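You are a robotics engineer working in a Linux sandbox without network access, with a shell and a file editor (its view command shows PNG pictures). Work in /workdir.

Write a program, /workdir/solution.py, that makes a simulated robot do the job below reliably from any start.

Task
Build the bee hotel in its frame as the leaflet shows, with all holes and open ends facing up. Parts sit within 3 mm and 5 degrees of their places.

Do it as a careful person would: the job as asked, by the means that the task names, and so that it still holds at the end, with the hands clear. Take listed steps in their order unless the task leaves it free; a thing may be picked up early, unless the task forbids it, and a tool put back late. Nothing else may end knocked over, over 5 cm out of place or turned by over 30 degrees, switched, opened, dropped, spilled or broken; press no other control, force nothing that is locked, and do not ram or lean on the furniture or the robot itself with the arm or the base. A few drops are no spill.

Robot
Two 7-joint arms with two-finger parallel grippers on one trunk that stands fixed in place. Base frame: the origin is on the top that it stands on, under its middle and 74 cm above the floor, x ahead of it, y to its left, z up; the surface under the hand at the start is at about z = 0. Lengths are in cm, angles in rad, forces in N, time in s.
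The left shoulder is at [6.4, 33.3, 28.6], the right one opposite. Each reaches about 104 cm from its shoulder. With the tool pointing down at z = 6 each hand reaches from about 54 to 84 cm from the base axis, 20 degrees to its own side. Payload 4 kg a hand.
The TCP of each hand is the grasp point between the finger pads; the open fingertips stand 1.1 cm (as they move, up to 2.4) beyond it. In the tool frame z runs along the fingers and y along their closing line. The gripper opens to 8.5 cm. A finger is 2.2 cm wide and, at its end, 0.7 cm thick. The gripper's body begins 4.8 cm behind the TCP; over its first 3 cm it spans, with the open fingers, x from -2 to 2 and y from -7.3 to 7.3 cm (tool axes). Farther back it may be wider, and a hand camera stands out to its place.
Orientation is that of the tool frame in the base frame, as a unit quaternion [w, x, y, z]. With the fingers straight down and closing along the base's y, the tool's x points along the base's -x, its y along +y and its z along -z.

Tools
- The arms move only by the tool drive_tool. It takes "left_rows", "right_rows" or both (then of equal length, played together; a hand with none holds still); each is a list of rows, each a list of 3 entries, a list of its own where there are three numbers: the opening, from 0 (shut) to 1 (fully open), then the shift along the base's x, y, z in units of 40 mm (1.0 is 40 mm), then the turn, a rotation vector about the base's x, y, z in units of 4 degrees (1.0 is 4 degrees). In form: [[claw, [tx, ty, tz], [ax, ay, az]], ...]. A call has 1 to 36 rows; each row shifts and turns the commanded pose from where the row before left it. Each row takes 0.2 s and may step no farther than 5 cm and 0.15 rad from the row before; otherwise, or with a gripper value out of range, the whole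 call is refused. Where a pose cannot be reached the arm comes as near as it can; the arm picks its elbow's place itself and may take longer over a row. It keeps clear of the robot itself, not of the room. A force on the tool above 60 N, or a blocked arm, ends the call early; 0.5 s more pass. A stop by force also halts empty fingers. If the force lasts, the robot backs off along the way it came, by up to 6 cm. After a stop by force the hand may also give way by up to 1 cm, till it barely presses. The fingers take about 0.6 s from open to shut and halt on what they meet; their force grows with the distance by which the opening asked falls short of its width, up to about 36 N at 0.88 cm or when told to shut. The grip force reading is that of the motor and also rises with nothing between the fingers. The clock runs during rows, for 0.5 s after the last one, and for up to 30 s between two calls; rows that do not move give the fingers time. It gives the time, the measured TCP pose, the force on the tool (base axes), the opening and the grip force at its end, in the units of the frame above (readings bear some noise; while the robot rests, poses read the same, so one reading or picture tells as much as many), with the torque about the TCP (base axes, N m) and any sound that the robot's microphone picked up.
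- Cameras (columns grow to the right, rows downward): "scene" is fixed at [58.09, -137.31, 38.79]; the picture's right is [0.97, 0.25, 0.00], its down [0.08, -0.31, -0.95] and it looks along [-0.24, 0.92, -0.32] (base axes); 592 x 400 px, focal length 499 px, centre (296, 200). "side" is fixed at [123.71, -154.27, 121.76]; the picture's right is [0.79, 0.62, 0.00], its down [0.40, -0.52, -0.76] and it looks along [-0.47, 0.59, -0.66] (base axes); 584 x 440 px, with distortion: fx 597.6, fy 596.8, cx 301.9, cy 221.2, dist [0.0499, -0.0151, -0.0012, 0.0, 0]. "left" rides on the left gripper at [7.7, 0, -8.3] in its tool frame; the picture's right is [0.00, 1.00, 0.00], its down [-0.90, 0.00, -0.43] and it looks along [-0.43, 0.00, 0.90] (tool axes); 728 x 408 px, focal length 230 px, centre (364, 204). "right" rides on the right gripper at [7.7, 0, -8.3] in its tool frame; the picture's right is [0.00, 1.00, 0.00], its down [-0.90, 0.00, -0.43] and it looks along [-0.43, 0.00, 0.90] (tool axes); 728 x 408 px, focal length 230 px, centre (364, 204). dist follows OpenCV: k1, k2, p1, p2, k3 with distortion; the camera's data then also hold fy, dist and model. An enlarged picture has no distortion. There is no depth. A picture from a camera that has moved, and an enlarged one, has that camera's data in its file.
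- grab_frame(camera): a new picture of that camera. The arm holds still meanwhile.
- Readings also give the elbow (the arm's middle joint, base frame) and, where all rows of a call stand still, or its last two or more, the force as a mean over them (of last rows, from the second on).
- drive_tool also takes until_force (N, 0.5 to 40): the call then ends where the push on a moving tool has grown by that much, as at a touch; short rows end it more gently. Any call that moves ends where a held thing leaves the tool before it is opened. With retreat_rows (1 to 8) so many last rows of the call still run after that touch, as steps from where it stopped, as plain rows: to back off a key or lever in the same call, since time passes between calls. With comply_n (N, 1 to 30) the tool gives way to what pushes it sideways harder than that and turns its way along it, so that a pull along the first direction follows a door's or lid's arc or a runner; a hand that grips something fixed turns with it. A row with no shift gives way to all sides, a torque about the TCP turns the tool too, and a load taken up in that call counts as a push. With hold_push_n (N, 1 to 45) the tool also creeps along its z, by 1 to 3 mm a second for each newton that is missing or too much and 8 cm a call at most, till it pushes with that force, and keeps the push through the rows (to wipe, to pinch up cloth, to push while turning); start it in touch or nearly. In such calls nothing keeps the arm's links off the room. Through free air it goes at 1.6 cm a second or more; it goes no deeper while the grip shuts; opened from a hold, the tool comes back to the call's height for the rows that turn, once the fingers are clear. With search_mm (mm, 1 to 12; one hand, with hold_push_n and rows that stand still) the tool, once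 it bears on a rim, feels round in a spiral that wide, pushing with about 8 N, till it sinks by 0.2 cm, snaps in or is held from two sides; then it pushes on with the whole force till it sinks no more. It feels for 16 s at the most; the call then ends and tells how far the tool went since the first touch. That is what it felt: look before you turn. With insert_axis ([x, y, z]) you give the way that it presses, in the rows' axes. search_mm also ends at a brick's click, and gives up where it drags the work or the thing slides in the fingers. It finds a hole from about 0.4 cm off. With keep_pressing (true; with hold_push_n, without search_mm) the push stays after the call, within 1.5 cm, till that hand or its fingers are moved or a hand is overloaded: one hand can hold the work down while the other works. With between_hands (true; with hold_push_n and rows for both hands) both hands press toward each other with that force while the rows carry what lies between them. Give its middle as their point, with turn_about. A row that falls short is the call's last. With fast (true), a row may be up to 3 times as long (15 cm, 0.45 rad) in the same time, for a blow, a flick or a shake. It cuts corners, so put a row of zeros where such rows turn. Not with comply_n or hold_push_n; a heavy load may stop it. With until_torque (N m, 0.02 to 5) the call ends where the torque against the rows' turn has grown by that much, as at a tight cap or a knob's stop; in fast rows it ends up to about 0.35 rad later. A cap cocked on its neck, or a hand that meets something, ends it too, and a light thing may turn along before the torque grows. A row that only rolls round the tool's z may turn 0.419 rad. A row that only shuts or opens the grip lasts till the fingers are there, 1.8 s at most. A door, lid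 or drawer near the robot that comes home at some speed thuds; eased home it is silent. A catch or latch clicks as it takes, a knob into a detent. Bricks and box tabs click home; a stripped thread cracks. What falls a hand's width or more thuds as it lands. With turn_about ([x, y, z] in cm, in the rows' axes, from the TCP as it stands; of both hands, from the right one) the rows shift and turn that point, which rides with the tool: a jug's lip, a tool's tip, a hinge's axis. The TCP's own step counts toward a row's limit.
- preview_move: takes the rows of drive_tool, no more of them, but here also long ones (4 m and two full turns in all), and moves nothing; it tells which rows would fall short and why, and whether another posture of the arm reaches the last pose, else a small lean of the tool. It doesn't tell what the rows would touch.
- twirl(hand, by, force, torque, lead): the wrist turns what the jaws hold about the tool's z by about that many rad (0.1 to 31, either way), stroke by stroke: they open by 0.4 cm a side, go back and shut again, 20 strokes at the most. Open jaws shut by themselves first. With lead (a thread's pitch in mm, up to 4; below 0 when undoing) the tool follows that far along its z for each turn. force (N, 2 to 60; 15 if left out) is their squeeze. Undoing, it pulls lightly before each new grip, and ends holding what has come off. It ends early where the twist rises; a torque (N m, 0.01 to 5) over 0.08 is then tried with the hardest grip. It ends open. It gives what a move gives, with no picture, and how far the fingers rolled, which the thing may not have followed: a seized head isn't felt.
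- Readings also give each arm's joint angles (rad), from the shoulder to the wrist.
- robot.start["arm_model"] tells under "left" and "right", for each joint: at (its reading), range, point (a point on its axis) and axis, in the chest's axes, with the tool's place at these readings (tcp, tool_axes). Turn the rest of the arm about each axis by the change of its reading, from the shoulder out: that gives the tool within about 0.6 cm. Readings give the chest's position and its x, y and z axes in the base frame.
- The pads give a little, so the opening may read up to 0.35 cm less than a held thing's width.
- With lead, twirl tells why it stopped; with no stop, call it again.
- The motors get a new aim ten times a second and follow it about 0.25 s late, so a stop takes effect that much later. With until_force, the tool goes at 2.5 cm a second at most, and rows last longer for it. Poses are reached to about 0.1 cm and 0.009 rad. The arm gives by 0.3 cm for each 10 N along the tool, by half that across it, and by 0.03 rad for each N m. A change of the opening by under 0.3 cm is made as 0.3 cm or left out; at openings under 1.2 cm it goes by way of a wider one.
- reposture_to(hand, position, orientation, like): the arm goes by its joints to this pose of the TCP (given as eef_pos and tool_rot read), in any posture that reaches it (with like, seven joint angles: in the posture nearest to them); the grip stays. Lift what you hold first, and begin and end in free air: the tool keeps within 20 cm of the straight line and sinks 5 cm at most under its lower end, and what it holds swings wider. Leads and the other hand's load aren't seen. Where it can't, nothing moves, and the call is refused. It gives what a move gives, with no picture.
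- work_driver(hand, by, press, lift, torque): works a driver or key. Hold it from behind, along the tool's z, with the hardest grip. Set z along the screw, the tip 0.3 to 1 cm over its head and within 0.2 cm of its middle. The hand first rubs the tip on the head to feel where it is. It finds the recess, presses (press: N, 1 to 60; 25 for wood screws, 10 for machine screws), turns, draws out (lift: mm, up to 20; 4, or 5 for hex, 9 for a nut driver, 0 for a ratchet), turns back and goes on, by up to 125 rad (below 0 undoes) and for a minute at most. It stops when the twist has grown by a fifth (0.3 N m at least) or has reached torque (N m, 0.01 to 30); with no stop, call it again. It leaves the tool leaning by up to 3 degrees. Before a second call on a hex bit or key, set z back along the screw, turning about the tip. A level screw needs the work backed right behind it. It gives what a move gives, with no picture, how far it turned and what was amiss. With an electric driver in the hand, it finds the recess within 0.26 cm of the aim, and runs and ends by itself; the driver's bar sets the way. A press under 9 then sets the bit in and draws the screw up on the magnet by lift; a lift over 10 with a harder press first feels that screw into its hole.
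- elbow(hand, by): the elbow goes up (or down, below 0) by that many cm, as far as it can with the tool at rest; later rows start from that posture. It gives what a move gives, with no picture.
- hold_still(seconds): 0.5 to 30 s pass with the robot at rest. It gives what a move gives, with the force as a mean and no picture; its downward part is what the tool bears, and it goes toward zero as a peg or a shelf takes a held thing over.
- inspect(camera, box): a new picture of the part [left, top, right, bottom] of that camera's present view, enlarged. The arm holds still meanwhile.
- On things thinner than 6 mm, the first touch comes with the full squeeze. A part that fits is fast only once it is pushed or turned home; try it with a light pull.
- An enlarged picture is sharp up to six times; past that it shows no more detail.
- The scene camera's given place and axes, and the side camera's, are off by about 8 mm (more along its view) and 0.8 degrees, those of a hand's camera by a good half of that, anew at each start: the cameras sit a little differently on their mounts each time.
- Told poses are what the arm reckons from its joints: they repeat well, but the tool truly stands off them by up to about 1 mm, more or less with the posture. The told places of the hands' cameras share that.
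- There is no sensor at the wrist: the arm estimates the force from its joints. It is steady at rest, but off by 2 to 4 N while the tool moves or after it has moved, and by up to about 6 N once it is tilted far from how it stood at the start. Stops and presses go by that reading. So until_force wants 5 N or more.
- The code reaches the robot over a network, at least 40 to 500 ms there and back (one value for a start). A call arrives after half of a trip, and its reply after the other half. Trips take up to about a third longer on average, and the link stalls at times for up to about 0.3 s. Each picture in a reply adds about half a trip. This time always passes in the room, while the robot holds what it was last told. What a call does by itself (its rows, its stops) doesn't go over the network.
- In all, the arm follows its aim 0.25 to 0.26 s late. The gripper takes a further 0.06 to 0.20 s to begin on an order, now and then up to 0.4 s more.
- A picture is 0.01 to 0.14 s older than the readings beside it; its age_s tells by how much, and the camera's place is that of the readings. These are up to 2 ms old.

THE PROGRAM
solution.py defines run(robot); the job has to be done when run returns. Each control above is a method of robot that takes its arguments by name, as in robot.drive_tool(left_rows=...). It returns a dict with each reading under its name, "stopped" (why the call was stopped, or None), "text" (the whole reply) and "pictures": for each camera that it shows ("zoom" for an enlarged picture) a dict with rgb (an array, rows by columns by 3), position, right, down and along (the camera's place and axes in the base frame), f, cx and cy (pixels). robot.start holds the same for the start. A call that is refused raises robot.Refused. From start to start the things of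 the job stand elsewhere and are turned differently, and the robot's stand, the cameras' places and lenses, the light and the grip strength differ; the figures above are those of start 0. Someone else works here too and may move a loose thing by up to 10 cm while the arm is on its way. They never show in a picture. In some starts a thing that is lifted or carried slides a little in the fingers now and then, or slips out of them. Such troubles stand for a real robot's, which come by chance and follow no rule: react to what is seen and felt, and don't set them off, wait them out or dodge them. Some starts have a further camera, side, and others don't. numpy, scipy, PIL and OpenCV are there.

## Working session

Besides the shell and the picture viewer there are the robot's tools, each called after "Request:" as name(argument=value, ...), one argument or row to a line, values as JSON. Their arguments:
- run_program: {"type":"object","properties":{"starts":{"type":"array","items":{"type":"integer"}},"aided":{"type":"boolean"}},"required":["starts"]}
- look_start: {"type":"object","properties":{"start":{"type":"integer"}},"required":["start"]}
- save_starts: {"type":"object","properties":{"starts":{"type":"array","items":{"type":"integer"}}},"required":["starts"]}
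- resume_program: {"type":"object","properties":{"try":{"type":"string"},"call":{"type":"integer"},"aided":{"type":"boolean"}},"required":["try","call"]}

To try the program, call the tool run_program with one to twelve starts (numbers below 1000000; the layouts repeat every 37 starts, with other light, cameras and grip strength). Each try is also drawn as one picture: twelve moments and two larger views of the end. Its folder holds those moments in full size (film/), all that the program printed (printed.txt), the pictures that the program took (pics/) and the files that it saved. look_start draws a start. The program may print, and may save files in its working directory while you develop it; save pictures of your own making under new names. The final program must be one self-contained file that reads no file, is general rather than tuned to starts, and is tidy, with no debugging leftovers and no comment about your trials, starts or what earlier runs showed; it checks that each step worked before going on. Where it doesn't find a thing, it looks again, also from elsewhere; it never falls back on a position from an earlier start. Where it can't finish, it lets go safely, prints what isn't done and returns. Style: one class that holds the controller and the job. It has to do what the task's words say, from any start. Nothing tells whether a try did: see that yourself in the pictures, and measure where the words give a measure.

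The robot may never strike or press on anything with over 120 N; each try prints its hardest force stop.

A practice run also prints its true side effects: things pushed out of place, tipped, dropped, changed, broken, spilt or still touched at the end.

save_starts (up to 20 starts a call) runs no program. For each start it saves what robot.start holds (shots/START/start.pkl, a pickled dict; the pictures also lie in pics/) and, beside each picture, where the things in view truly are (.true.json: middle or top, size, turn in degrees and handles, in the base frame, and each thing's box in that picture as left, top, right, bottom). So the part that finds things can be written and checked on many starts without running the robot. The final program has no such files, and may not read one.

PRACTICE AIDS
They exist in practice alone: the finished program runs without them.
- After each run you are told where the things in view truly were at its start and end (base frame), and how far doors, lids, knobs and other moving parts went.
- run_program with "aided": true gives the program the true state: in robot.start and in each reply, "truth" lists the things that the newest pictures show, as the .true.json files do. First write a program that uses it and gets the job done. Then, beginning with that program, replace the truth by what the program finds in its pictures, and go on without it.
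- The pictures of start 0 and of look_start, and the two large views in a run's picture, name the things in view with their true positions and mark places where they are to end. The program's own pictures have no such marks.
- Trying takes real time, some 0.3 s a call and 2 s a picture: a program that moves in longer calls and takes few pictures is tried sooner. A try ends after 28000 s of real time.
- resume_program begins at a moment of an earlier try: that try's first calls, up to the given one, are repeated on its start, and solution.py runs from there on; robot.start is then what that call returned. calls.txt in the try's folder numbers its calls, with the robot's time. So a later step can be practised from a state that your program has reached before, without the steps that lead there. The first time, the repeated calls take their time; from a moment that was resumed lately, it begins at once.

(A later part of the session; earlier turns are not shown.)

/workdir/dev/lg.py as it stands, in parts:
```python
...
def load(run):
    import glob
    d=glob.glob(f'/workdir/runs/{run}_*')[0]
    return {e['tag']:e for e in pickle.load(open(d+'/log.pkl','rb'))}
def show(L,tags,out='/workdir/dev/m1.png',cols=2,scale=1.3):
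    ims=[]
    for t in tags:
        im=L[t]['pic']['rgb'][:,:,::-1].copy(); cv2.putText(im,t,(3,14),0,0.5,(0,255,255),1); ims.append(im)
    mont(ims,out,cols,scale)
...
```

View /workdir/dev/m1.png

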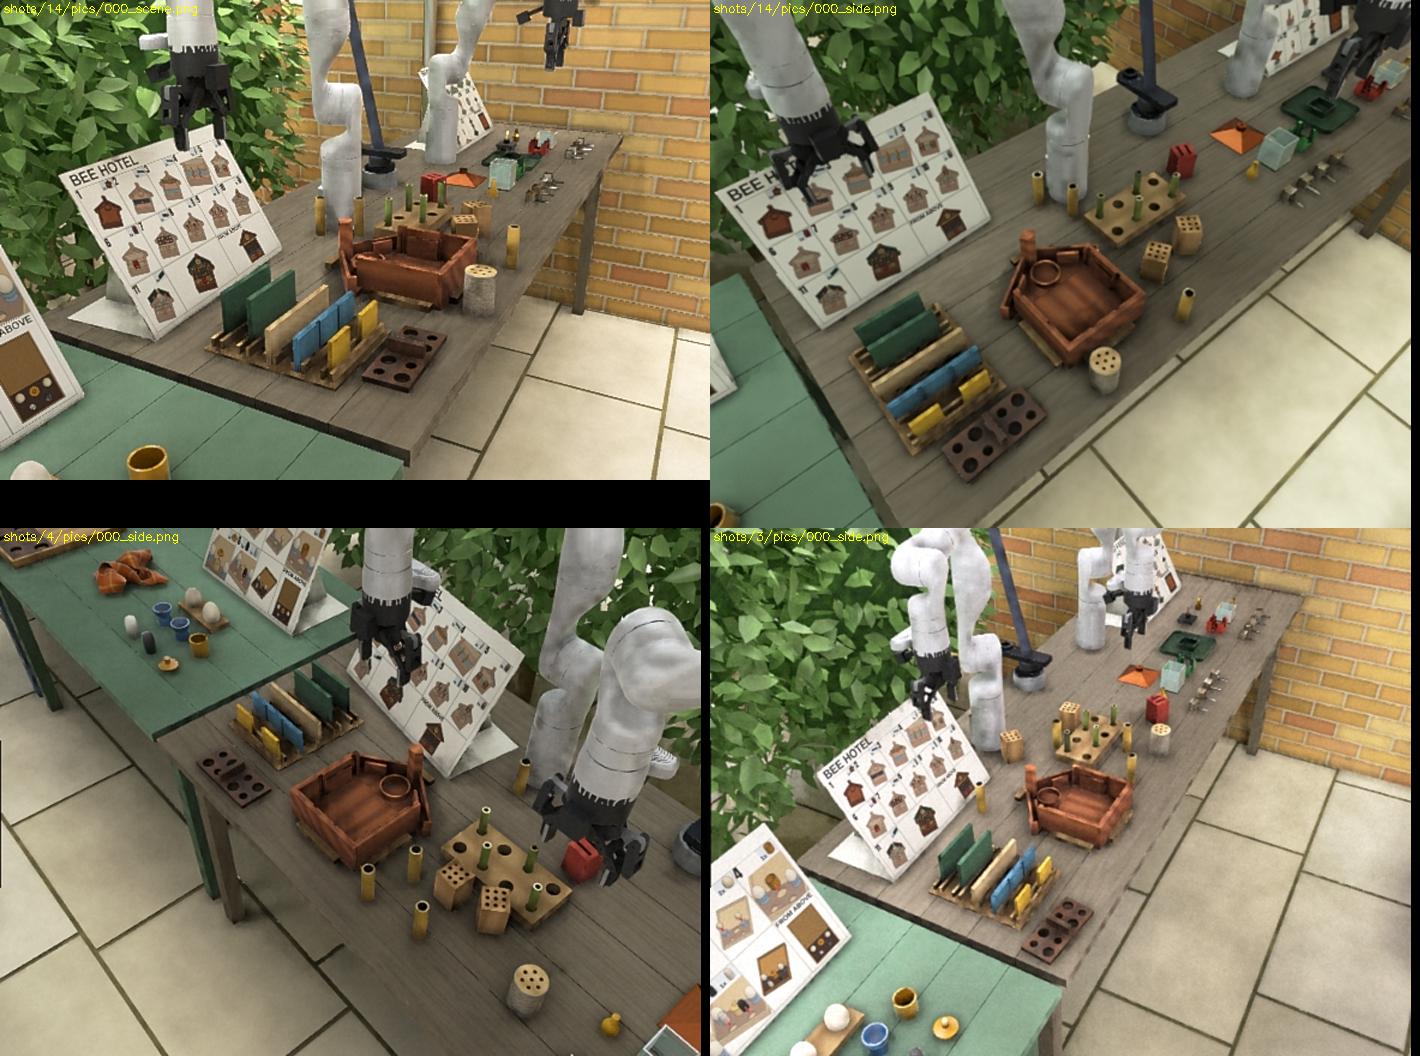

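```bash
cd /workdir; ls; ls dev runs; cat dev/base.py; cat dev/geo.py; cat dev/lg.py; cat dev/mont.py
```

```text
dev
pics
runs
shots
solution.py
start0
dev:
ba.py
base.py
cal0.npy
cal0b.npy
cal0c.npy
ff2.py
ff3.py
fitframe.py
fpad.py
fparts.py
fparts2.py
frame.json
frame2.json
geo.py
lg.py
m1.png
m2.png
mont.py
t1.png
t2.png
t3.png

runs:
002_start1
003_start0
004_start0
005_start0
006_start0
007_start0
008_start0
009_start0
import numpy as np, pickle, time
from scipy.spatial.transform import Rotation as Rot
np.set_printoptions(precision=3,suppress=True,linewidth=200)
DOWN=np.diag([-1.,1.,-1.])
def rz(a): return Rot.from_euler('z',a,degrees=True).as_matrix()
def ry(a): return Rot.from_euler('y',a,degrees=True).as_matrix()
def rx(a): return Rot.from_euler('x',a,degrees=True).as_matrix()
class B:
    def __init__(s,robot):
        s.r=robot; s.last=robot.start; s.claw={'left':1.,'right':1.}; s.log=[]
    def pose(s,h='right'):
        q=s.last[h+'_tool_rot']
        return np.array(s.last[h+'_eef_pos'],float),Rot.from_quat([q[1],q[2],q[3],q[0]]).as_matrix()
    def rows(s,p,R,h='right',claw=None,step=3.0):
        p0,R0=s.pose(h)
        if claw is not None: s.claw[h]=claw
        d=np.array(p,float)-p0; w=Rot.from_matrix(R@R0.T).as_rotvec()
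        n=int(max(1,np.ceil(np.linalg.norm(d)/step),np.ceil(np.linalg.norm(w)/0.13)))
        return [[s.claw[h],list(d/n/4),list(np.degrees(w)/n/4)]]*n
    def go(s,p,R,h='right',claw=None,step=3.0,**kw):
        rows=s.rows(p,R,h,claw,step)
        for i in range(0,len(rows),36):
            t=time.time()
            s.last=s.r.drive_tool(**{h+'_rows':rows[i:i+36]},**kw)
        q,Q=s.pose(h)
        print('go',np.array(p),'got',q,'rot err',np.degrees(Rot.from_matrix(Q@R.T).as_rotvec()),'stop',s.last['stopped'],'F',s.last[h+'_force'],'gap',s.last[h+'_finger_gap'],'J',s.last[h+'_joint angles'],list(s.last.get('pictures',{})),'t',s.last['t'],round(time.time()-t,1))
        return s.last
    def snap(s,tag,h='right',box=None):
        r=s.r.inspect(camera=h,box=[float(b) for b in box]) if box is not None else s.r.grab_frame(camera=h)
        pic=list(r['pictures'].values())[0]
        s.log.append(dict(tag=tag,pic=pic,pose=s.pose(h) if h in('left','right') else None,gap=s.last.get(h+'_finger_gap')))
        return pic
    def save(s,name='log.pkl'):
        pickle.dump(s.log,open(name,'wb'))
def proj(pic,P):
    d=np.asarray(P,float)-pic['position']; z=d@pic['along']
    return np.stack([pic['cx']+pic['f']*(d@pic['right'])/z,pic['cy']+pic['f']*(d@pic['down'])/z],-1)
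def boxof(pic,P,m=3):
    u=proj(pic,P); lo=u.min(0)-m; hi=u.max(0)+m
    H,W=pic['rgb'].shape[:2]
    return [max(0,lo[0]),max(0,lo[1]),min(W,hi[0]),min(H,hi[1])]
def cube(c,s):
    return np.array([[c[0]+i*s[0]/2,c[1]+j*s[1]/2,c[2]+k*s[2]/2] for i in(-1,1) for j in(-1,1) for k in(-1,1)])
import sys; sys.path.insert(0,'/workdir/dev')
from ba import *
from scipy.ndimage import map_coordinates
def prism(poly,z0,z1):
    poly=np.array(poly,float)
    e=np.roll(poly,-1,0)-poly
    if np.sum(poly[:,0]*e[:,1]-poly[:,1]*e[:,0])<0: poly=poly[::-1]; e=np.roll(poly,-1,0)-poly
    n=np.c_[e[:,1],-e[:,0],np.zeros(len(e))]; n/=np.linalg.norm(n,axis=1,keepdims=True)
    A=np.r_[n,[[0,0,1],[0,0,-1]]]; b=np.r_[np.sum(n[:,:2]*poly,1),z1,-z0]
    return dict(poly=poly,z0=z0,z1=z1,A=A,b=b,n=n)
def rect(x0,x1,y0,y1): return [(x0,y0),(x1,y0),(x1,y1),(x0,y1)]
def pedges(s,ns=None,step=0.3,vertical=True,bottom=False):
    out=[];cnt=[]
    p=s['poly'];n=s['n'];k=len(p);up=np.array([0,0,1.])
    segs=[]
    for i in range(k):
        segs.append((np.r_[p[i],s['z1']],np.r_[p[(i+1)%k],s['z1']],n[i],up))
        if vertical: segs.append((np.r_[p[i],s['z0']],np.r_[p[i],s['z1']],n[i],n[i-1]))
        if bottom: segs.append((np.r_[p[i],s['z0']],np.r_[p[(i+1)%k],s['z0']],n[i],-up))
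    for j,(a,b,n1,n2) in enumerate(segs):
        l=np.linalg.norm(b-a); m=ns[j] if ns else max(2,int(l/step)); cnt.append(m)
        t=(np.arange(m)+0.5)/m*0.86+0.07
        out.append(np.c_[a+t[:,None]*(b-a),np.tile(np.r_[(b-a)/l,n1,n2],(m,1))])
    return np.concatenate(out),cnt
def circ(cx,cy,r,z,sign,m=40):
    a=np.arange(m)*2*np.pi/m; c,s=np.cos(a),np.sin(a); o=np.zeros(m)
    return np.c_[cx+r*c,cy+r*s,o+z,-s,c,o,sign*c,sign*s,o,o,o,o+1]
def inside(S,P):
    return np.any([np.all(P@s['A'].T<s['b'],1) for s in S],0)
def hidden(S,P,c,eps=0.03):
    d=c-P; h=np.zeros(len(P),bool)
    for s in S:
        num=(s['b']-eps)-P@s['A'].T; den=d@s['A'].T
        with np.errstate(divide='ignore',invalid='ignore'): t=num/den
        lo=np.max(np.where(den<0,t,0),1); hi=np.min(np.where(den>=0,t,1),1)
        h|=lo<hi
    return h
def pj(p,c,R,P):
    q=(P-c)@R; return np.c_[p['cx']+p['f']*q[:,0]/q[:,2]-0.5,p['cy']+p['f']*q[:,1]/q[:,2]-0.5]
def search(p,u,nrm,L):
    if 'g' not in p: p['g']=cv2.GaussianBlur(p['rgb'].astype('f4'),(0,0),0.7)
    s=np.arange(-L-1,L+1.01,0.5); tn=nrm[:,::-1]*[1,-1]; prof=0
    for k in(-2,-1,0,1,2):
        q=(u[:,None]+s[None,:,None]*nrm[:,None]+k*tn[:,None]).astype('f4')
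        prof=prof+cv2.remap(p['g'],q[...,0],q[...,1],cv2.INTER_LINEAR,borderMode=cv2.BORDER_REPLICATE)/5
    g=np.linalg.norm(prof[:,2:]-prof[:,:-2],axis=2); s=s[1:-1]
    pk=(g[:,1:-1]>=g[:,:-2])&(g[:,1:-1]>g[:,2:])
    sc=g[:,1:-1]*pk*np.exp(-0.5*(s[1:-1]/(0.7*L))**2); i=sc.argmax(1)+1; r=np.arange(len(u))
    a,b,c=g[r,i-1],g[r,i],g[r,i+1]
    off=s[i]+0.25*(a-c)/np.minimum(a-2*b+c,-1e-6)
    return off,b*(sc.max(1)>0)
def fit(build,g0,views,cal,free,Ls=(0.3,0.15,0.08,0.06),perview=True,draw=None,fixcal=False):
    g=dict(g0); keys=list(free); cal=cal.copy(); nv=len({tuple(v['position']) for v in views})
    vid={k:i for i,k in enumerate({tuple(np.round(v['position'],0)) for v in views})}; dv=np.zeros((len(vid),3))
    for Lc in Ls:
        S,E,ns=build(g,None); obs=[]
        P=E[:,:3]; n1=E[:,6:9]; n2=E[:,9:12]
        real=~(inside(S,P+0.04*(n1-n2))|inside(S,P+0.04*(n2-n1)))|inside(S,P+0.04*(n1-n2))&inside(S,P-0.04*(n1+n2))&bool(g.get("holes",0)) if S else np.ones(len(P),bool)
        for p in views:
            c,R=corr(p,cal); k=vid[tuple(np.round(p['position'],0))]; c=c+dv[k]
            v=c-P; ok=real&((np.sum(v*n1,1)>0)|(np.sum(v*n2,1)>0))&~hidden(S,P,c)
            u=pj(p,c,R,P); H,W=p['rgb'].shape[:2]
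            ok&=(u[:,0]>6)&(u[:,0]<W-6)&(u[:,1]>6)&(u[:,1]<H-6)&(-v@R[:,2]>1)
            t=pj(p,c,R,P+0.01*E[:,3:6])-u; t/=np.linalg.norm(t,axis=1,keepdims=True); nr=t[:,::-1]*[1,-1]
            idx=np.where(ok)[0]
            if len(idx)<3: continue
            sc=p['f']/np.median(-v[idx]@R[:,2])
            off,st=search(p,u[idx],nr[idx],max(1.5,round(Lc*sc)))
            good=st>8; idx=idx[good]
            obs.append((p,k,idx,u[idx]+off[good,None]*nr[idx],nr[idx],sc,np.minimum(1,st[good]/30)))
        def unpack(x):
            gg=dict(g); gg.update(zip(keys,x[:len(keys)])); return gg,x[len(keys):len(keys)+6],x[len(keys)+6:].reshape(-1,3)
        def res(x):
            gg,cl,d=unpack(x); cl=cal if fixcal else cl; _,E,_=build(gg,ns); o=[]
            for p,k,idx,u,nr,sc,w in obs:
                c,R=corr(p,cl); o.append(np.sum((pj(p,c+d[k],R,E[idx,:3])-u)*nr,1)/sc*w)
            return np.r_[np.concatenate(o),np.repeat(d.ravel(),8)*(0.6 if perview else 100),np.zeros(6) if fixcal else (cl-cal)*0.001,(x[:len(keys)]-x0[:len(keys)])*0.01]
        x0=np.r_[[g[k] for k in keys],cal,dv.ravel()]
        r=least_squares(res,x0,loss='cauchy',f_scale=Lc/3,x_scale='jac',max_nfev=12)
        g,c2,dv=unpack(r.x); cal=cal if fixcal else c2
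        print(Lc,len(r.fun),'med',np.median(abs(r.fun)).round(4),cal[:3],np.degrees(cal[3:]))
    print({k:round(float(g[k]),3) for k in keys}); print(dv.T)
    if draw:
        ims=[]; S,E,_=build(g,ns)
        for p,k,idx,u,nr,sc,w in [obs[i] for i in draw]:
            im=cv2.resize(p['rgb'][:,:,::-1],None,fx=1.3,fy=1.3,interpolation=cv2.INTER_CUBIC); c,R=corr(p,cal)
            for q in pj(p,c+dv[k],R,E[idx,:3]): cv2.circle(im,tuple(np.round(((q+0.5)*1.3-0.5)*8).astype(int)),8,(255,255,0),-1,cv2.LINE_AA,3)
            ims.append(im)
        mont(ims,'/workdir/dev/m1.png',2)
    return g,cal
def place(S,E,x,y,yaw,z=0):
    R=Rot.from_euler('z',yaw,degrees=True).as_matrix(); t=np.array([x,y,z])
    E=np.c_[E[:,:3]@R.T+t,E[:,3:6]@R.T,E[:,6:9]@R.T,E[:,9:]@R.T]
    return [dict(A=s['A']@R.T,b=s['b']+s['A']@R.T@t) for s in S],E
def assemble(S,ns,**kw):
    E=[];cn=[]
    for i,s in enumerate(S):
        e,c=pedges(s,ns[i] if ns else None,**kw); E.append(e); cn.append(c)
    return E,cn
import pickle, sys, cv2, numpy as np
sys.path.insert(0,'/workdir/dev')
from mont import mont
def load(run):
    import glob
    d=glob.glob(f'/workdir/runs/{run}_*')[0]
    return {e['tag']:e for e in pickle.load(open(d+'/log.pkl','rb'))}
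def show(L,tags,out='/workdir/dev/m1.png',cols=2,scale=1.3):
    ims=[]
    for t in tags:
        im=L[t]['pic']['rgb'][:,:,::-1].copy(); cv2.putText(im,t,(3,14),0,0.5,(0,255,255),1); ims.append(im)
    mont(ims,out,cols,scale)
if __name__=='__main__':
    L=load(sys.argv[1]); show(L,sys.argv[5:],sys.argv[2],int(sys.argv[3]),float(sys.argv[4]))
import sys, cv2, numpy as np
def mont(files, out, cols=3, scale=1.0, label=True):
    ims=[]
    for f in files:
        im=cv2.imread(f) if isinstance(f,str) else f
        if im is None: im=np.zeros((100,100,3),np.uint8)
        im=cv2.resize(im,None,fx=scale,fy=scale,interpolation=cv2.INTER_AREA if scale<1 else cv2.INTER_CUBIC)
        if label and isinstance(f,str): cv2.putText(im,f[-34:],(3,12),0,0.4,(0,255,255),1)
        ims.append(im)
    h=max(i.shape[0] for i in ims); w=max(i.shape[1] for i in ims)
    rows=(len(ims)+cols-1)//cols
    M=np.zeros((rows*h,cols*w,3),np.uint8)
    for k,i in enumerate(ims):
        M[(k//cols)*h:(k//cols)*h+i.shape[0],(k%cols)*w:(k%cols)*w+i.shape[1]]=i
    cv2.imwrite(out,M)
if __name__=='__main__':
    mont(sys.argv[4:],sys.argv[1],int(sys.argv[2]),float(sys.argv[3]))
```

```bash
cd /workdir; cat dev/fitframe.py; cat dev/frame2.json; cat dev/ba.py; ls shots/0 shots/0/pics; python3 -c "
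import json
d=json.load(open('shots/0/pics/000_scene.true.json'))
print(json.dumps(d)[:3000])"
```

```text
from geo import *
def build(g,ns):
    G=type('G',(),g); S=[]
    S.append(prism(rect(-G.bw,0,-G.W,G.W),0,G.H))
    for s in(-1,1):
        S.append(prism(rect(-G.Ls,-G.bw,s*G.Wi,s*G.W),0,G.H))
        for a,b in((-G.g1a,-G.bw),(-G.g2a,-G.g1b),(-G.Ls,-G.g2b)): S.append(prism(rect(a,b,s*G.Wl,s*G.Wi),G.F,G.H))
        S.append(prism(rect(-G.l1,-G.l0,s*G.Wd,s*G.Wl),G.F,G.Hd))
        S.append(prism(rect(-G.bl,-G.bw,s*G.d1,s*G.Wl),G.F,G.H))
        a=np.radians(G.pitch); e=np.array([np.sin(a),s*np.cos(a)]); n=np.array([np.cos(a),-s*np.sin(a)]); o=np.array([-G.apex,0])
        f=lambda a0,a1,b0,b1:[o+u*e+v*n for u,v in rect(a0,a1,b0,b1)]
        S.append(prism(f(G.r0,G.r1,0,G.rt),0,G.Hr))
        S.append(prism(f(G.r1,G.r2,0,G.re),0,G.Hr))
        S.append(prism(f(G.i0,G.i1,G.ia,G.ib),G.F,G.Hi))
    S.append(prism(rect(-G.bl,-G.bw,-G.d0,G.d0),G.F,G.H))
    S.append(prism([(-G.p0,0),(-G.p1,G.p1y),(-G.p2,G.p2y),(-G.p2,-G.p2y),(-G.p1,-G.p1y)],G.F,G.Hp))
    E,cn=assemble(S,ns)
    E+= [circ(-G.cx,0,G.ro,G.Hc,1),circ(-G.cx,0,G.ri,G.Hc,-1)]
    t=np.linspace(-6,6,30); o=np.ones(30)
    E.append(np.c_[-G.bl*o,t,G.F*o,0*o,o,0*o,0*o,0*o,o,0*o,0*o,o]+[-0.001,0,0.001]+[0]*9 if False else np.c_[-G.bl*o-0.001,t,G.F*o,0*o,o,0*o,0*o,0*o,o,0*o,0*o,o])
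    for s in(-1,1): E.append(np.c_[t/3-4,s*(G.Wl-0.001)*o,G.F*o,o,0*o,0*o,0*o,0*o,o,0*o,0*o,o])
    S,E=place(S,np.concatenate(E),G.X,G.Y,G.yaw)
    return S,E,cn
g=dict(X=53.08,Y=-49.04,yaw=0,W=9.6,Wi=8.87,Wl=8.4,H=7.0,F=1.0,bw=0.88,bl=1.2,Ls=16.76,g1a=6.12,g1b=7.25,g2a=14.7,g2b=15.82,l0=8,l1=14.2,Wd=8.0,Hd=5.0,d0=2.45,d1=3.4,
 pitch=35,apex=25.6,r0=1.8,r1=14.6,r2=15.1,rt=0.6,re=1.6,Hr=4,i0=5.6,i1=9.9,ia=1.75,ib=2.35,Hi=4,p0=25.6,p1=24.4,p1y=1.6,p2=22.7,p2y=1.0,Hp=9.8,cx=19.0,ro=3.0,ri=2.65,Hc=3)
if __name__=='__main__':
    L=load('006'); L.update(load('005')); cal=np.load('/workdir/dev/cal0.npy')
    def tri(*o):
        A=np.zeros((3,3));b=np.zeros(3)
        for t,u,v in o:
            c,d=rays(L[t]['pic'],np.array([[u/1.25,v/1.25]]),cal); M=np.eye(3)-np.outer(d,d); A+=M;b+=M@c
        return np.linalg.solve(A,b)-[53.08,-49.04,0]
    print('eave corner',tri(('az3',375,733-510),('bz1',673,164),('hz1',1049-910,1448-1020)))
    print('eave inner',tri(('az3',393,716-510),('bz1',683,183)))
    print('rail apex',tri(('bz4',1517-910,627-510),('hz1',1379-910,1190-1020)))
    print('inner rail a',tri(('az3',567,677-510),('bz3',334,739-510),('hz1',1183-910,1415-1020)))
    print('inner rail b',tri(('az3',742,556-510),('bz3',394,887-510),('hz1',1303-910,1346-1020)))
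    print('post tip',tri(('bz4',1677-910,816-510),('hz1',1475-910,1111-1020)))
    print('post side',tri(('bz4',1636-910,730-510),('hz1',1381-910,1183-1020)))
    print('post in',tri(('bz4',1553-910,772-510),('hz1',1424-910,1250-1020)))
    print('ring',tri(('bz4',1270-910,674-510),('hz1',1434-910,1371-1020),('cz2',1275-910,1207-1020)))
    print('ledge',tri(('bz2',1163-910,354),('az2',1428-910,278),('dz1',650,1171-1020)))
    print('ledge',tri(('bz2',1453-910,354),('dz1',340,1171-1020)))
    print('floor',tri(('bz2',1130-910,264),('az2',1381-910,293)))
{"X": 53.113309054088724, "Y": -49.074386304152696, "yaw": -0.08525732992653375, "W": 9.624274845169918, "Wi": 8.889812998858234, "Wl": 8.437264658772524, "H": 6.92798065278786, "F": 0.9431488613446457, "bw": 0.8800227596886699, "bl": 1.183658606912892, "Ls": 16.856312920000946, "g1a": 6.162621929510863, "g1b": 7.274999302911964, "g2a": 14.802623946795483, "g2b": 15.905802439273756, "l0": 7.725115591173623, "l1": 14.338047804283537, "Wd": 7.944772074323253, "Hd": 5.268891985655009, "d0": 2.484896729903573, "d1": 3.401178707968667, "pitch": 34.99588243294692, "apex": 26.065042515125768, "r0": 2.4336046528745805, "r1": 15.002794016689988, "r2": 15.539552973048332, "rt": 0.5910133402325279, "re": 1.6928531907866238, "Hr": 3.8848631100569047, "i0": 6.723005791369091, "i1": 11.220895005742712, "ia": 1.7017008577210657, "ib": 2.2930076379423623, "Hi": 3.890678730654802, "p0": 26.058536320784967, "p1": 24.732281966592545, "p1y": 1.8998479694250716, "p2": 23.331261688707162, "p2y": 0.9542902953114039, "Hp": 9.739185858752764, "cx": 19.16837191510696, "ro": 3.138579184943735, "ri": 2.77324191431603, "Hc": 2.501549760503952}import sys; sys.path.insert(0,'/workdir/dev')
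from lg import *
from scipy.optimize import least_squares
from scipy.spatial.transform import Rotation as Rot
np.set_printoptions(precision=3,suppress=True,linewidth=200)
def camR(p): return np.stack([p['right'],p['down'],p['along']],1)
def corr(p,x):
    R=camR(p); return p['position']+R@x[:3], R@Rot.from_rotvec(x[3:6]).as_matrix()
def rays(p,uv,x):
    c,R=corr(p,x); d=np.c_[(uv[:,0]-p['cx'])/p['f'],(uv[:,1]-p['cy'])/p['f'],np.ones(len(uv))]@R.T
    return c,d/np.linalg.norm(d,axis=1,keepdims=True)
def ortho(p,x,z,x0,x1,y0,y1,res):
    c,R=corr(p,x)
    X,Y=np.meshgrid(np.arange(x0,x1,res),np.arange(y0,y1,res),indexing='ij')
    q=(np.stack([X,Y,np.full_like(X,z)],-1)-c)@R
    return cv2.remap(p['rgb'],(p['cx']+p['f']*q[...,0]/q[...,2]-0.5).astype('f4'),(p['cy']+p['f']*q[...,1]/q[...,2]-0.5).astype('f4'),cv2.INTER_CUBIC)
if __name__=='__main__':
    L=load('006'); L.update(load('005'))
    tags=[t for t in L if not t.startswith('leafz')]
    sift=cv2.SIFT_create(contrastThreshold=0.02)
    F={}
    for t in tags:
        g=cv2.cvtColor(L[t]['pic']['rgb'],cv2.COLOR_RGB2GRAY)
        k,d=sift.detectAndCompute(g,None); F[t]=(np.array([a.pt for a in k])+0.25,d)
    bf=cv2.BFMatcher(); pairs=[]
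    for i,a in enumerate(tags):
        for b in tags[i+1:]:
            pa,pb=L[a]['pic'],L[b]['pic']
            if np.linalg.norm(pa['position']-pb['position'])<3: continue
            m=[u for u,v in bf.knnMatch(F[a][1],F[b][1],k=2) if u.distance<0.7*v.distance]
            if len(m)<3: continue
            ua=F[a][0][[u.queryIdx for u in m]]; ub=F[b][0][[u.trainIdx for u in m]]
            c1,d1=rays(pa,ua,np.zeros(6)); c2,d2=rays(pb,ub,np.zeros(6))
            n=np.cross(d1,d2); s=np.linalg.norm(n,axis=1); dist=(n@(c2-c1))/s
            t1=np.einsum('ij,ij->i',np.cross(c2-c1,d2),n)/s**2
            P=c1+t1[:,None]*d1
            ok=(abs(dist)<1.5)&(t1>12)&(t1<70)&(P[:,2]>-2)&(s>0.1)
            if ok.sum(): pairs.append((pa,pb,ua[ok],ub[ok]))
    print(len(pairs),sum(len(p[2]) for p in pairs))
    def res(x):
        o=[]
        for pa,pb,ua,ub in pairs:
            c1,d1=rays(pa,ua,x); c2,d2=rays(pb,ub,x); n=np.cross(d1,d2); o.append((n@(c2-c1))/np.linalg.norm(n,axis=1))
        return np.r_[np.concatenate(o),x[:3]/0.4*0.05]
    x=np.zeros(6)
    for fs in (0.5,0.2,0.08,0.04):
        r=least_squares(res,x,loss='cauchy',f_scale=fs,x_scale=[1,1,1,.03,.03,.03]); x=r.x
        print(x[:3],np.degrees(x[3:]),np.median(abs(r.fun)),(abs(r.fun)<0.1).mean())
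    np.save('dev/cal0.npy',x)
    ims=[]
    for t in ('az0','bz0','cz0','dz0'):
        im=ortho(L[t]['pic'],x,7.0,24,56,-67,-36,0.04)[:,:,::-1].copy()
        for k in range(24,56):
            cv2.line(im,(0,int((k-24)/0.04)),(8 if k%5 else 20,int((k-24)/0.04)),(0,255,255),1)
            if k%5==0: cv2.putText(im,str(k),(22,int((k-24)/0.04)+4),0,0.4,(0,255,255))
        for k in range(-67,-36):
            cv2.line(im,(int((k+67)/0.04),0),(int((k+67)/0.04),8 if k%5 else 20),(0,255,255),1)
            if k%5==0: cv2.putText(im,str(k),(int((k+67)/0.04)-10,32),0,0.4,(0,255,255))
        ims.append(im)
    mont(ims,'dev/m1.png',2)
shots/0:
pics
start.pkl

shots/0/pics:
000_left.json
000_left.png
000_left.true.json
000_right.json
000_right.png
000_right.true.json
000_scene.json
000_scene.png
000_scene.true.json
000_side.json
000_side.png
000_side.true.json
{"time_s": 0.0, "things": [{"name": "grooved shelf board", "centre": [41.5, -79.0, 3.6], "size": [17.4, 1.0, 6.0], "yaw": 90.0, "tilt": 0, "foot_top_z": [0.6, 6.6], "box": [259, 245, 301, 341]}, {"name": "plain shelf board", "centre": [36.5, -79.0, 3.6], "size": [17.4, 1.0, 6.0], "yaw": 90.0, "tilt": 0, "foot_top_z": [0.6, 6.6], "box": [222, 241, 271, 336]}, {"name": "divider board", "centre": [46.5, -83.7, 3.6], "size": [5.4, 0.8, 6.0], "yaw": 90.0, "tilt": 0, "foot_top_z": [0.6, 6.6], "box": [301, 281, 317, 341]}, {"name": "drilled block", "centre": [17.6, -18.2, 3.7], "size": [4.9, 4.8, 7.4], "yaw": 24.0, "tilt": 0, "foot_top_z": [0.0, 7.4], "box": [252, 149, 272, 181]}, {"name": "roof board", "centre": [31.5, -79.0, 5.0], "size": [12.5, 1.0, 8.8], "yaw": 90.0, "tilt": 0, "foot_top_z": [0.6, 9.4], "box": [193, 227, 237, 317]}, {"name": "divider board", "centre": [46.5, -74.3, 3.6], "size": [5.4, 0.8, 6.0], "yaw": 90.0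, "tilt": 0, "foot_top_z": [0.6, 6.6], "box": [317, 252, 331, 304]}, {"name": "drilled block", "centre": [18.5, -42.2, 3.7], "size": [4.9, 4.8, 7.4], "yaw": -82.0, "tilt": 0, "foot_top_z": [0.0, 7.4], "box": [216, 174, 244, 213]}, {"name": "roof board", "centre": [26.5, -79.0, 5.0], "size": [12.5, 1.0, 8.8], "yaw": 90.0, "tilt": 0, "foot_top_z": [0.6, 9.4], "box": [160, 224, 207, 311]}, {"name": "lacewing block", "centre": [49.0, -19.5, 3.7], "size": [4.9, 4.8, 7.4], "yaw": -154.0, "tilt": 0, "foot_top_z": [0.0, 7.4], "box": [368, 158, 395, 192]}, {"name": "cane plate", "centre": [55.7, -80.1, 1.7], "size": [16.6, 7.4, 3.4], "yaw": 87.0, "tilt": 0, "foot_top_z": [0.0, 3.4], "box": [340, 289, 415, 373]}, {"name": "thick bamboo cane", "centre": [42.2, -29.8, 4.5], "size": [2.4, 2.4, 8.9], "yaw": -79.0, "tilt": 0, "foot_top_z": [0.0, 8.9], "box": [341, 163, 352, 184]}, {"name": "thin bamboo cane", "centre": [29.0, -29.5, 4.5], "size": [1.7, 1.7, 8.9], "yaw": 90.0, "tilt": 0, "foot_top_z": [0.0, 8.9], "box": [288, 159, 295, 187]}, {"name": "thin bamboo cane", "centre": [35.0, -23.7, 4.5], "size": [1.7, 1.7, 8.9], "yaw": 90.0, "tilt": 0, "foot_top_z": [0.0, 8.9], "box": [318, 155, 325, 182]}, {"name": "thick bamboo cane", "centre": [24.3, -19.0, 4.5], "size": [2.4, 2.4, 8.9], "yaw": -38.0, "tilt": 0, "foot_top_z": [0.0, 8.9], "box": [281, 147, 290, 182]}, {"name": "thick bamboo cane", "centre": [58.9, -10.7, 4.5], "size": [2.4, 2.4, 8.9], "yaw": 53.0, "tilt": 0, "foot_top_z": [0.0, 8.9], "box": [417, 148, 429, 184]}, {"name": "thin bamboo cane", "centre": [29.0, -17.9, 4.5], "size": [1.7, 1.7, 8.9], "yaw": 90.0, "tilt": 0, "foot_top_z": [0.0, 8.9], "box": [301, 148, 307, 173]}]}
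```

View /workdir/start0/pics/000_side.png

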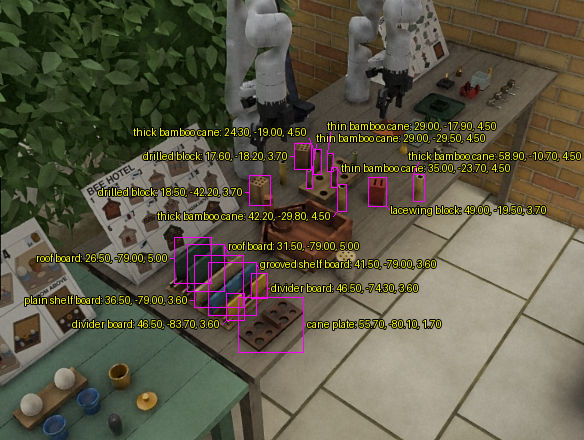

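```bash
cd /workdir; python3 - <<'E'
import sys; sys.path.insert(0,'dev')
from lg import *
for r in ('005','006','008'):
    L=load(r); print(r,[(t,np.round(L[t]['pic']['position']).tolist()) for t in L if 'z' not in t[1:]])
L=load('006'); show(L,['a','e','f','g'] if 'a' in L else list(L)[:4],'dev/m1.png',2,1.2)
E
```

```text
005 [('leaf', [32.0, -70.0, 41.0]), ('f0', [30.0, -52.0, 32.0]), ('f90', [40.0, -61.0, 32.0]), ('f180', [50.0, -51.0, 32.0]), ('f270', [40.0, -42.0, 32.0])]
006 [('a', [39.0, -52.0, 30.0]), ('b', [40.0, -60.0, 30.0]), ('c', [51.0, -51.0, 30.0]), ('d', [40.0, -43.0, 30.0]), ('e', [45.0, -79.0, 30.0]), ('f', [57.0, -79.0, 28.0]), ('g', [48.0, -64.0, 28.0]), ('h', [29.0, -51.0, 30.0])]
008 [('a', [36.0, -30.0, 28.0]), ('alace', [36.0, -30.0, 28.0]), ('athick', [36.0, -30.0, 28.0]), ('athin', [36.0, -30.0, 28.0]), ('b', [51.0, -34.0, 26.0]), ('blace', [51.0, -34.0, 26.0]), ('bthick', [51.0, -34.0, 26.0]), ('bthin', [51.0, -34.0, 26.0]), ('c', [51.0, -16.0, 26.0]), ('clace', [51.0, -16.0, 26.0]), ('cthick', [51.0, -16.0, 26.0]), ('cthin', [51.0, -16.0, 26.0]), ('d', [44.0, -14.0, 26.0]), ('dlace', [44.0, -14.0, 26.0]), ('dthick', [44.0, -14.0, 26.0]), ('dthin', [44.0, -14.0, 26.0]), ('e', [57.0, -44.0, 26.0]), ('elog', [57.0, -44.0, 26.0]), ('f', [65.0, -52.0, 26.0]), ('flog', [65.0, -52.0, 26.0]), ('g', [52.0, -61.0, 26.0]), ('glog', [52.0, -61.0, 26.0]), ('h', [52.0, -86.0, 24.0]), ('hplate', [52.0, -86.0, 24.0]), ('i', [48.0, -79.0, 24.0]), ('iplate', [48.0, -79.0, 24.0]), ('j', [60.0, -82.0, 24.0]), ('jplate', [60.0, -82.0, 24.0]), ('k', [59.0, -70.0, 24.0]), ('kplate', [59.0, -70.0, 24.0]), ('l', [31.0, -45.0, 30.0]), ('ldrill', [31.0, -45.0, 30.0]), ('m', [25.0, -57.0, 30.0]), ('mdrill', [25.0, -57.0, 30.0]), ('n', [35.0, -46.0, 30.0]), ('ndrill',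 [35.0, -46.0, 30.0]), ('gap1', [40.0, -63.0, 30.0]), ('gap0.62', [40.0, -63.0, 30.0]), ('gap0.3', [40.0, -63.0, 30.0]), ('gap0.12', [40.0, -63.0, 30.0]), ('gap0', [40.0, -63.0, 30.0])]
```

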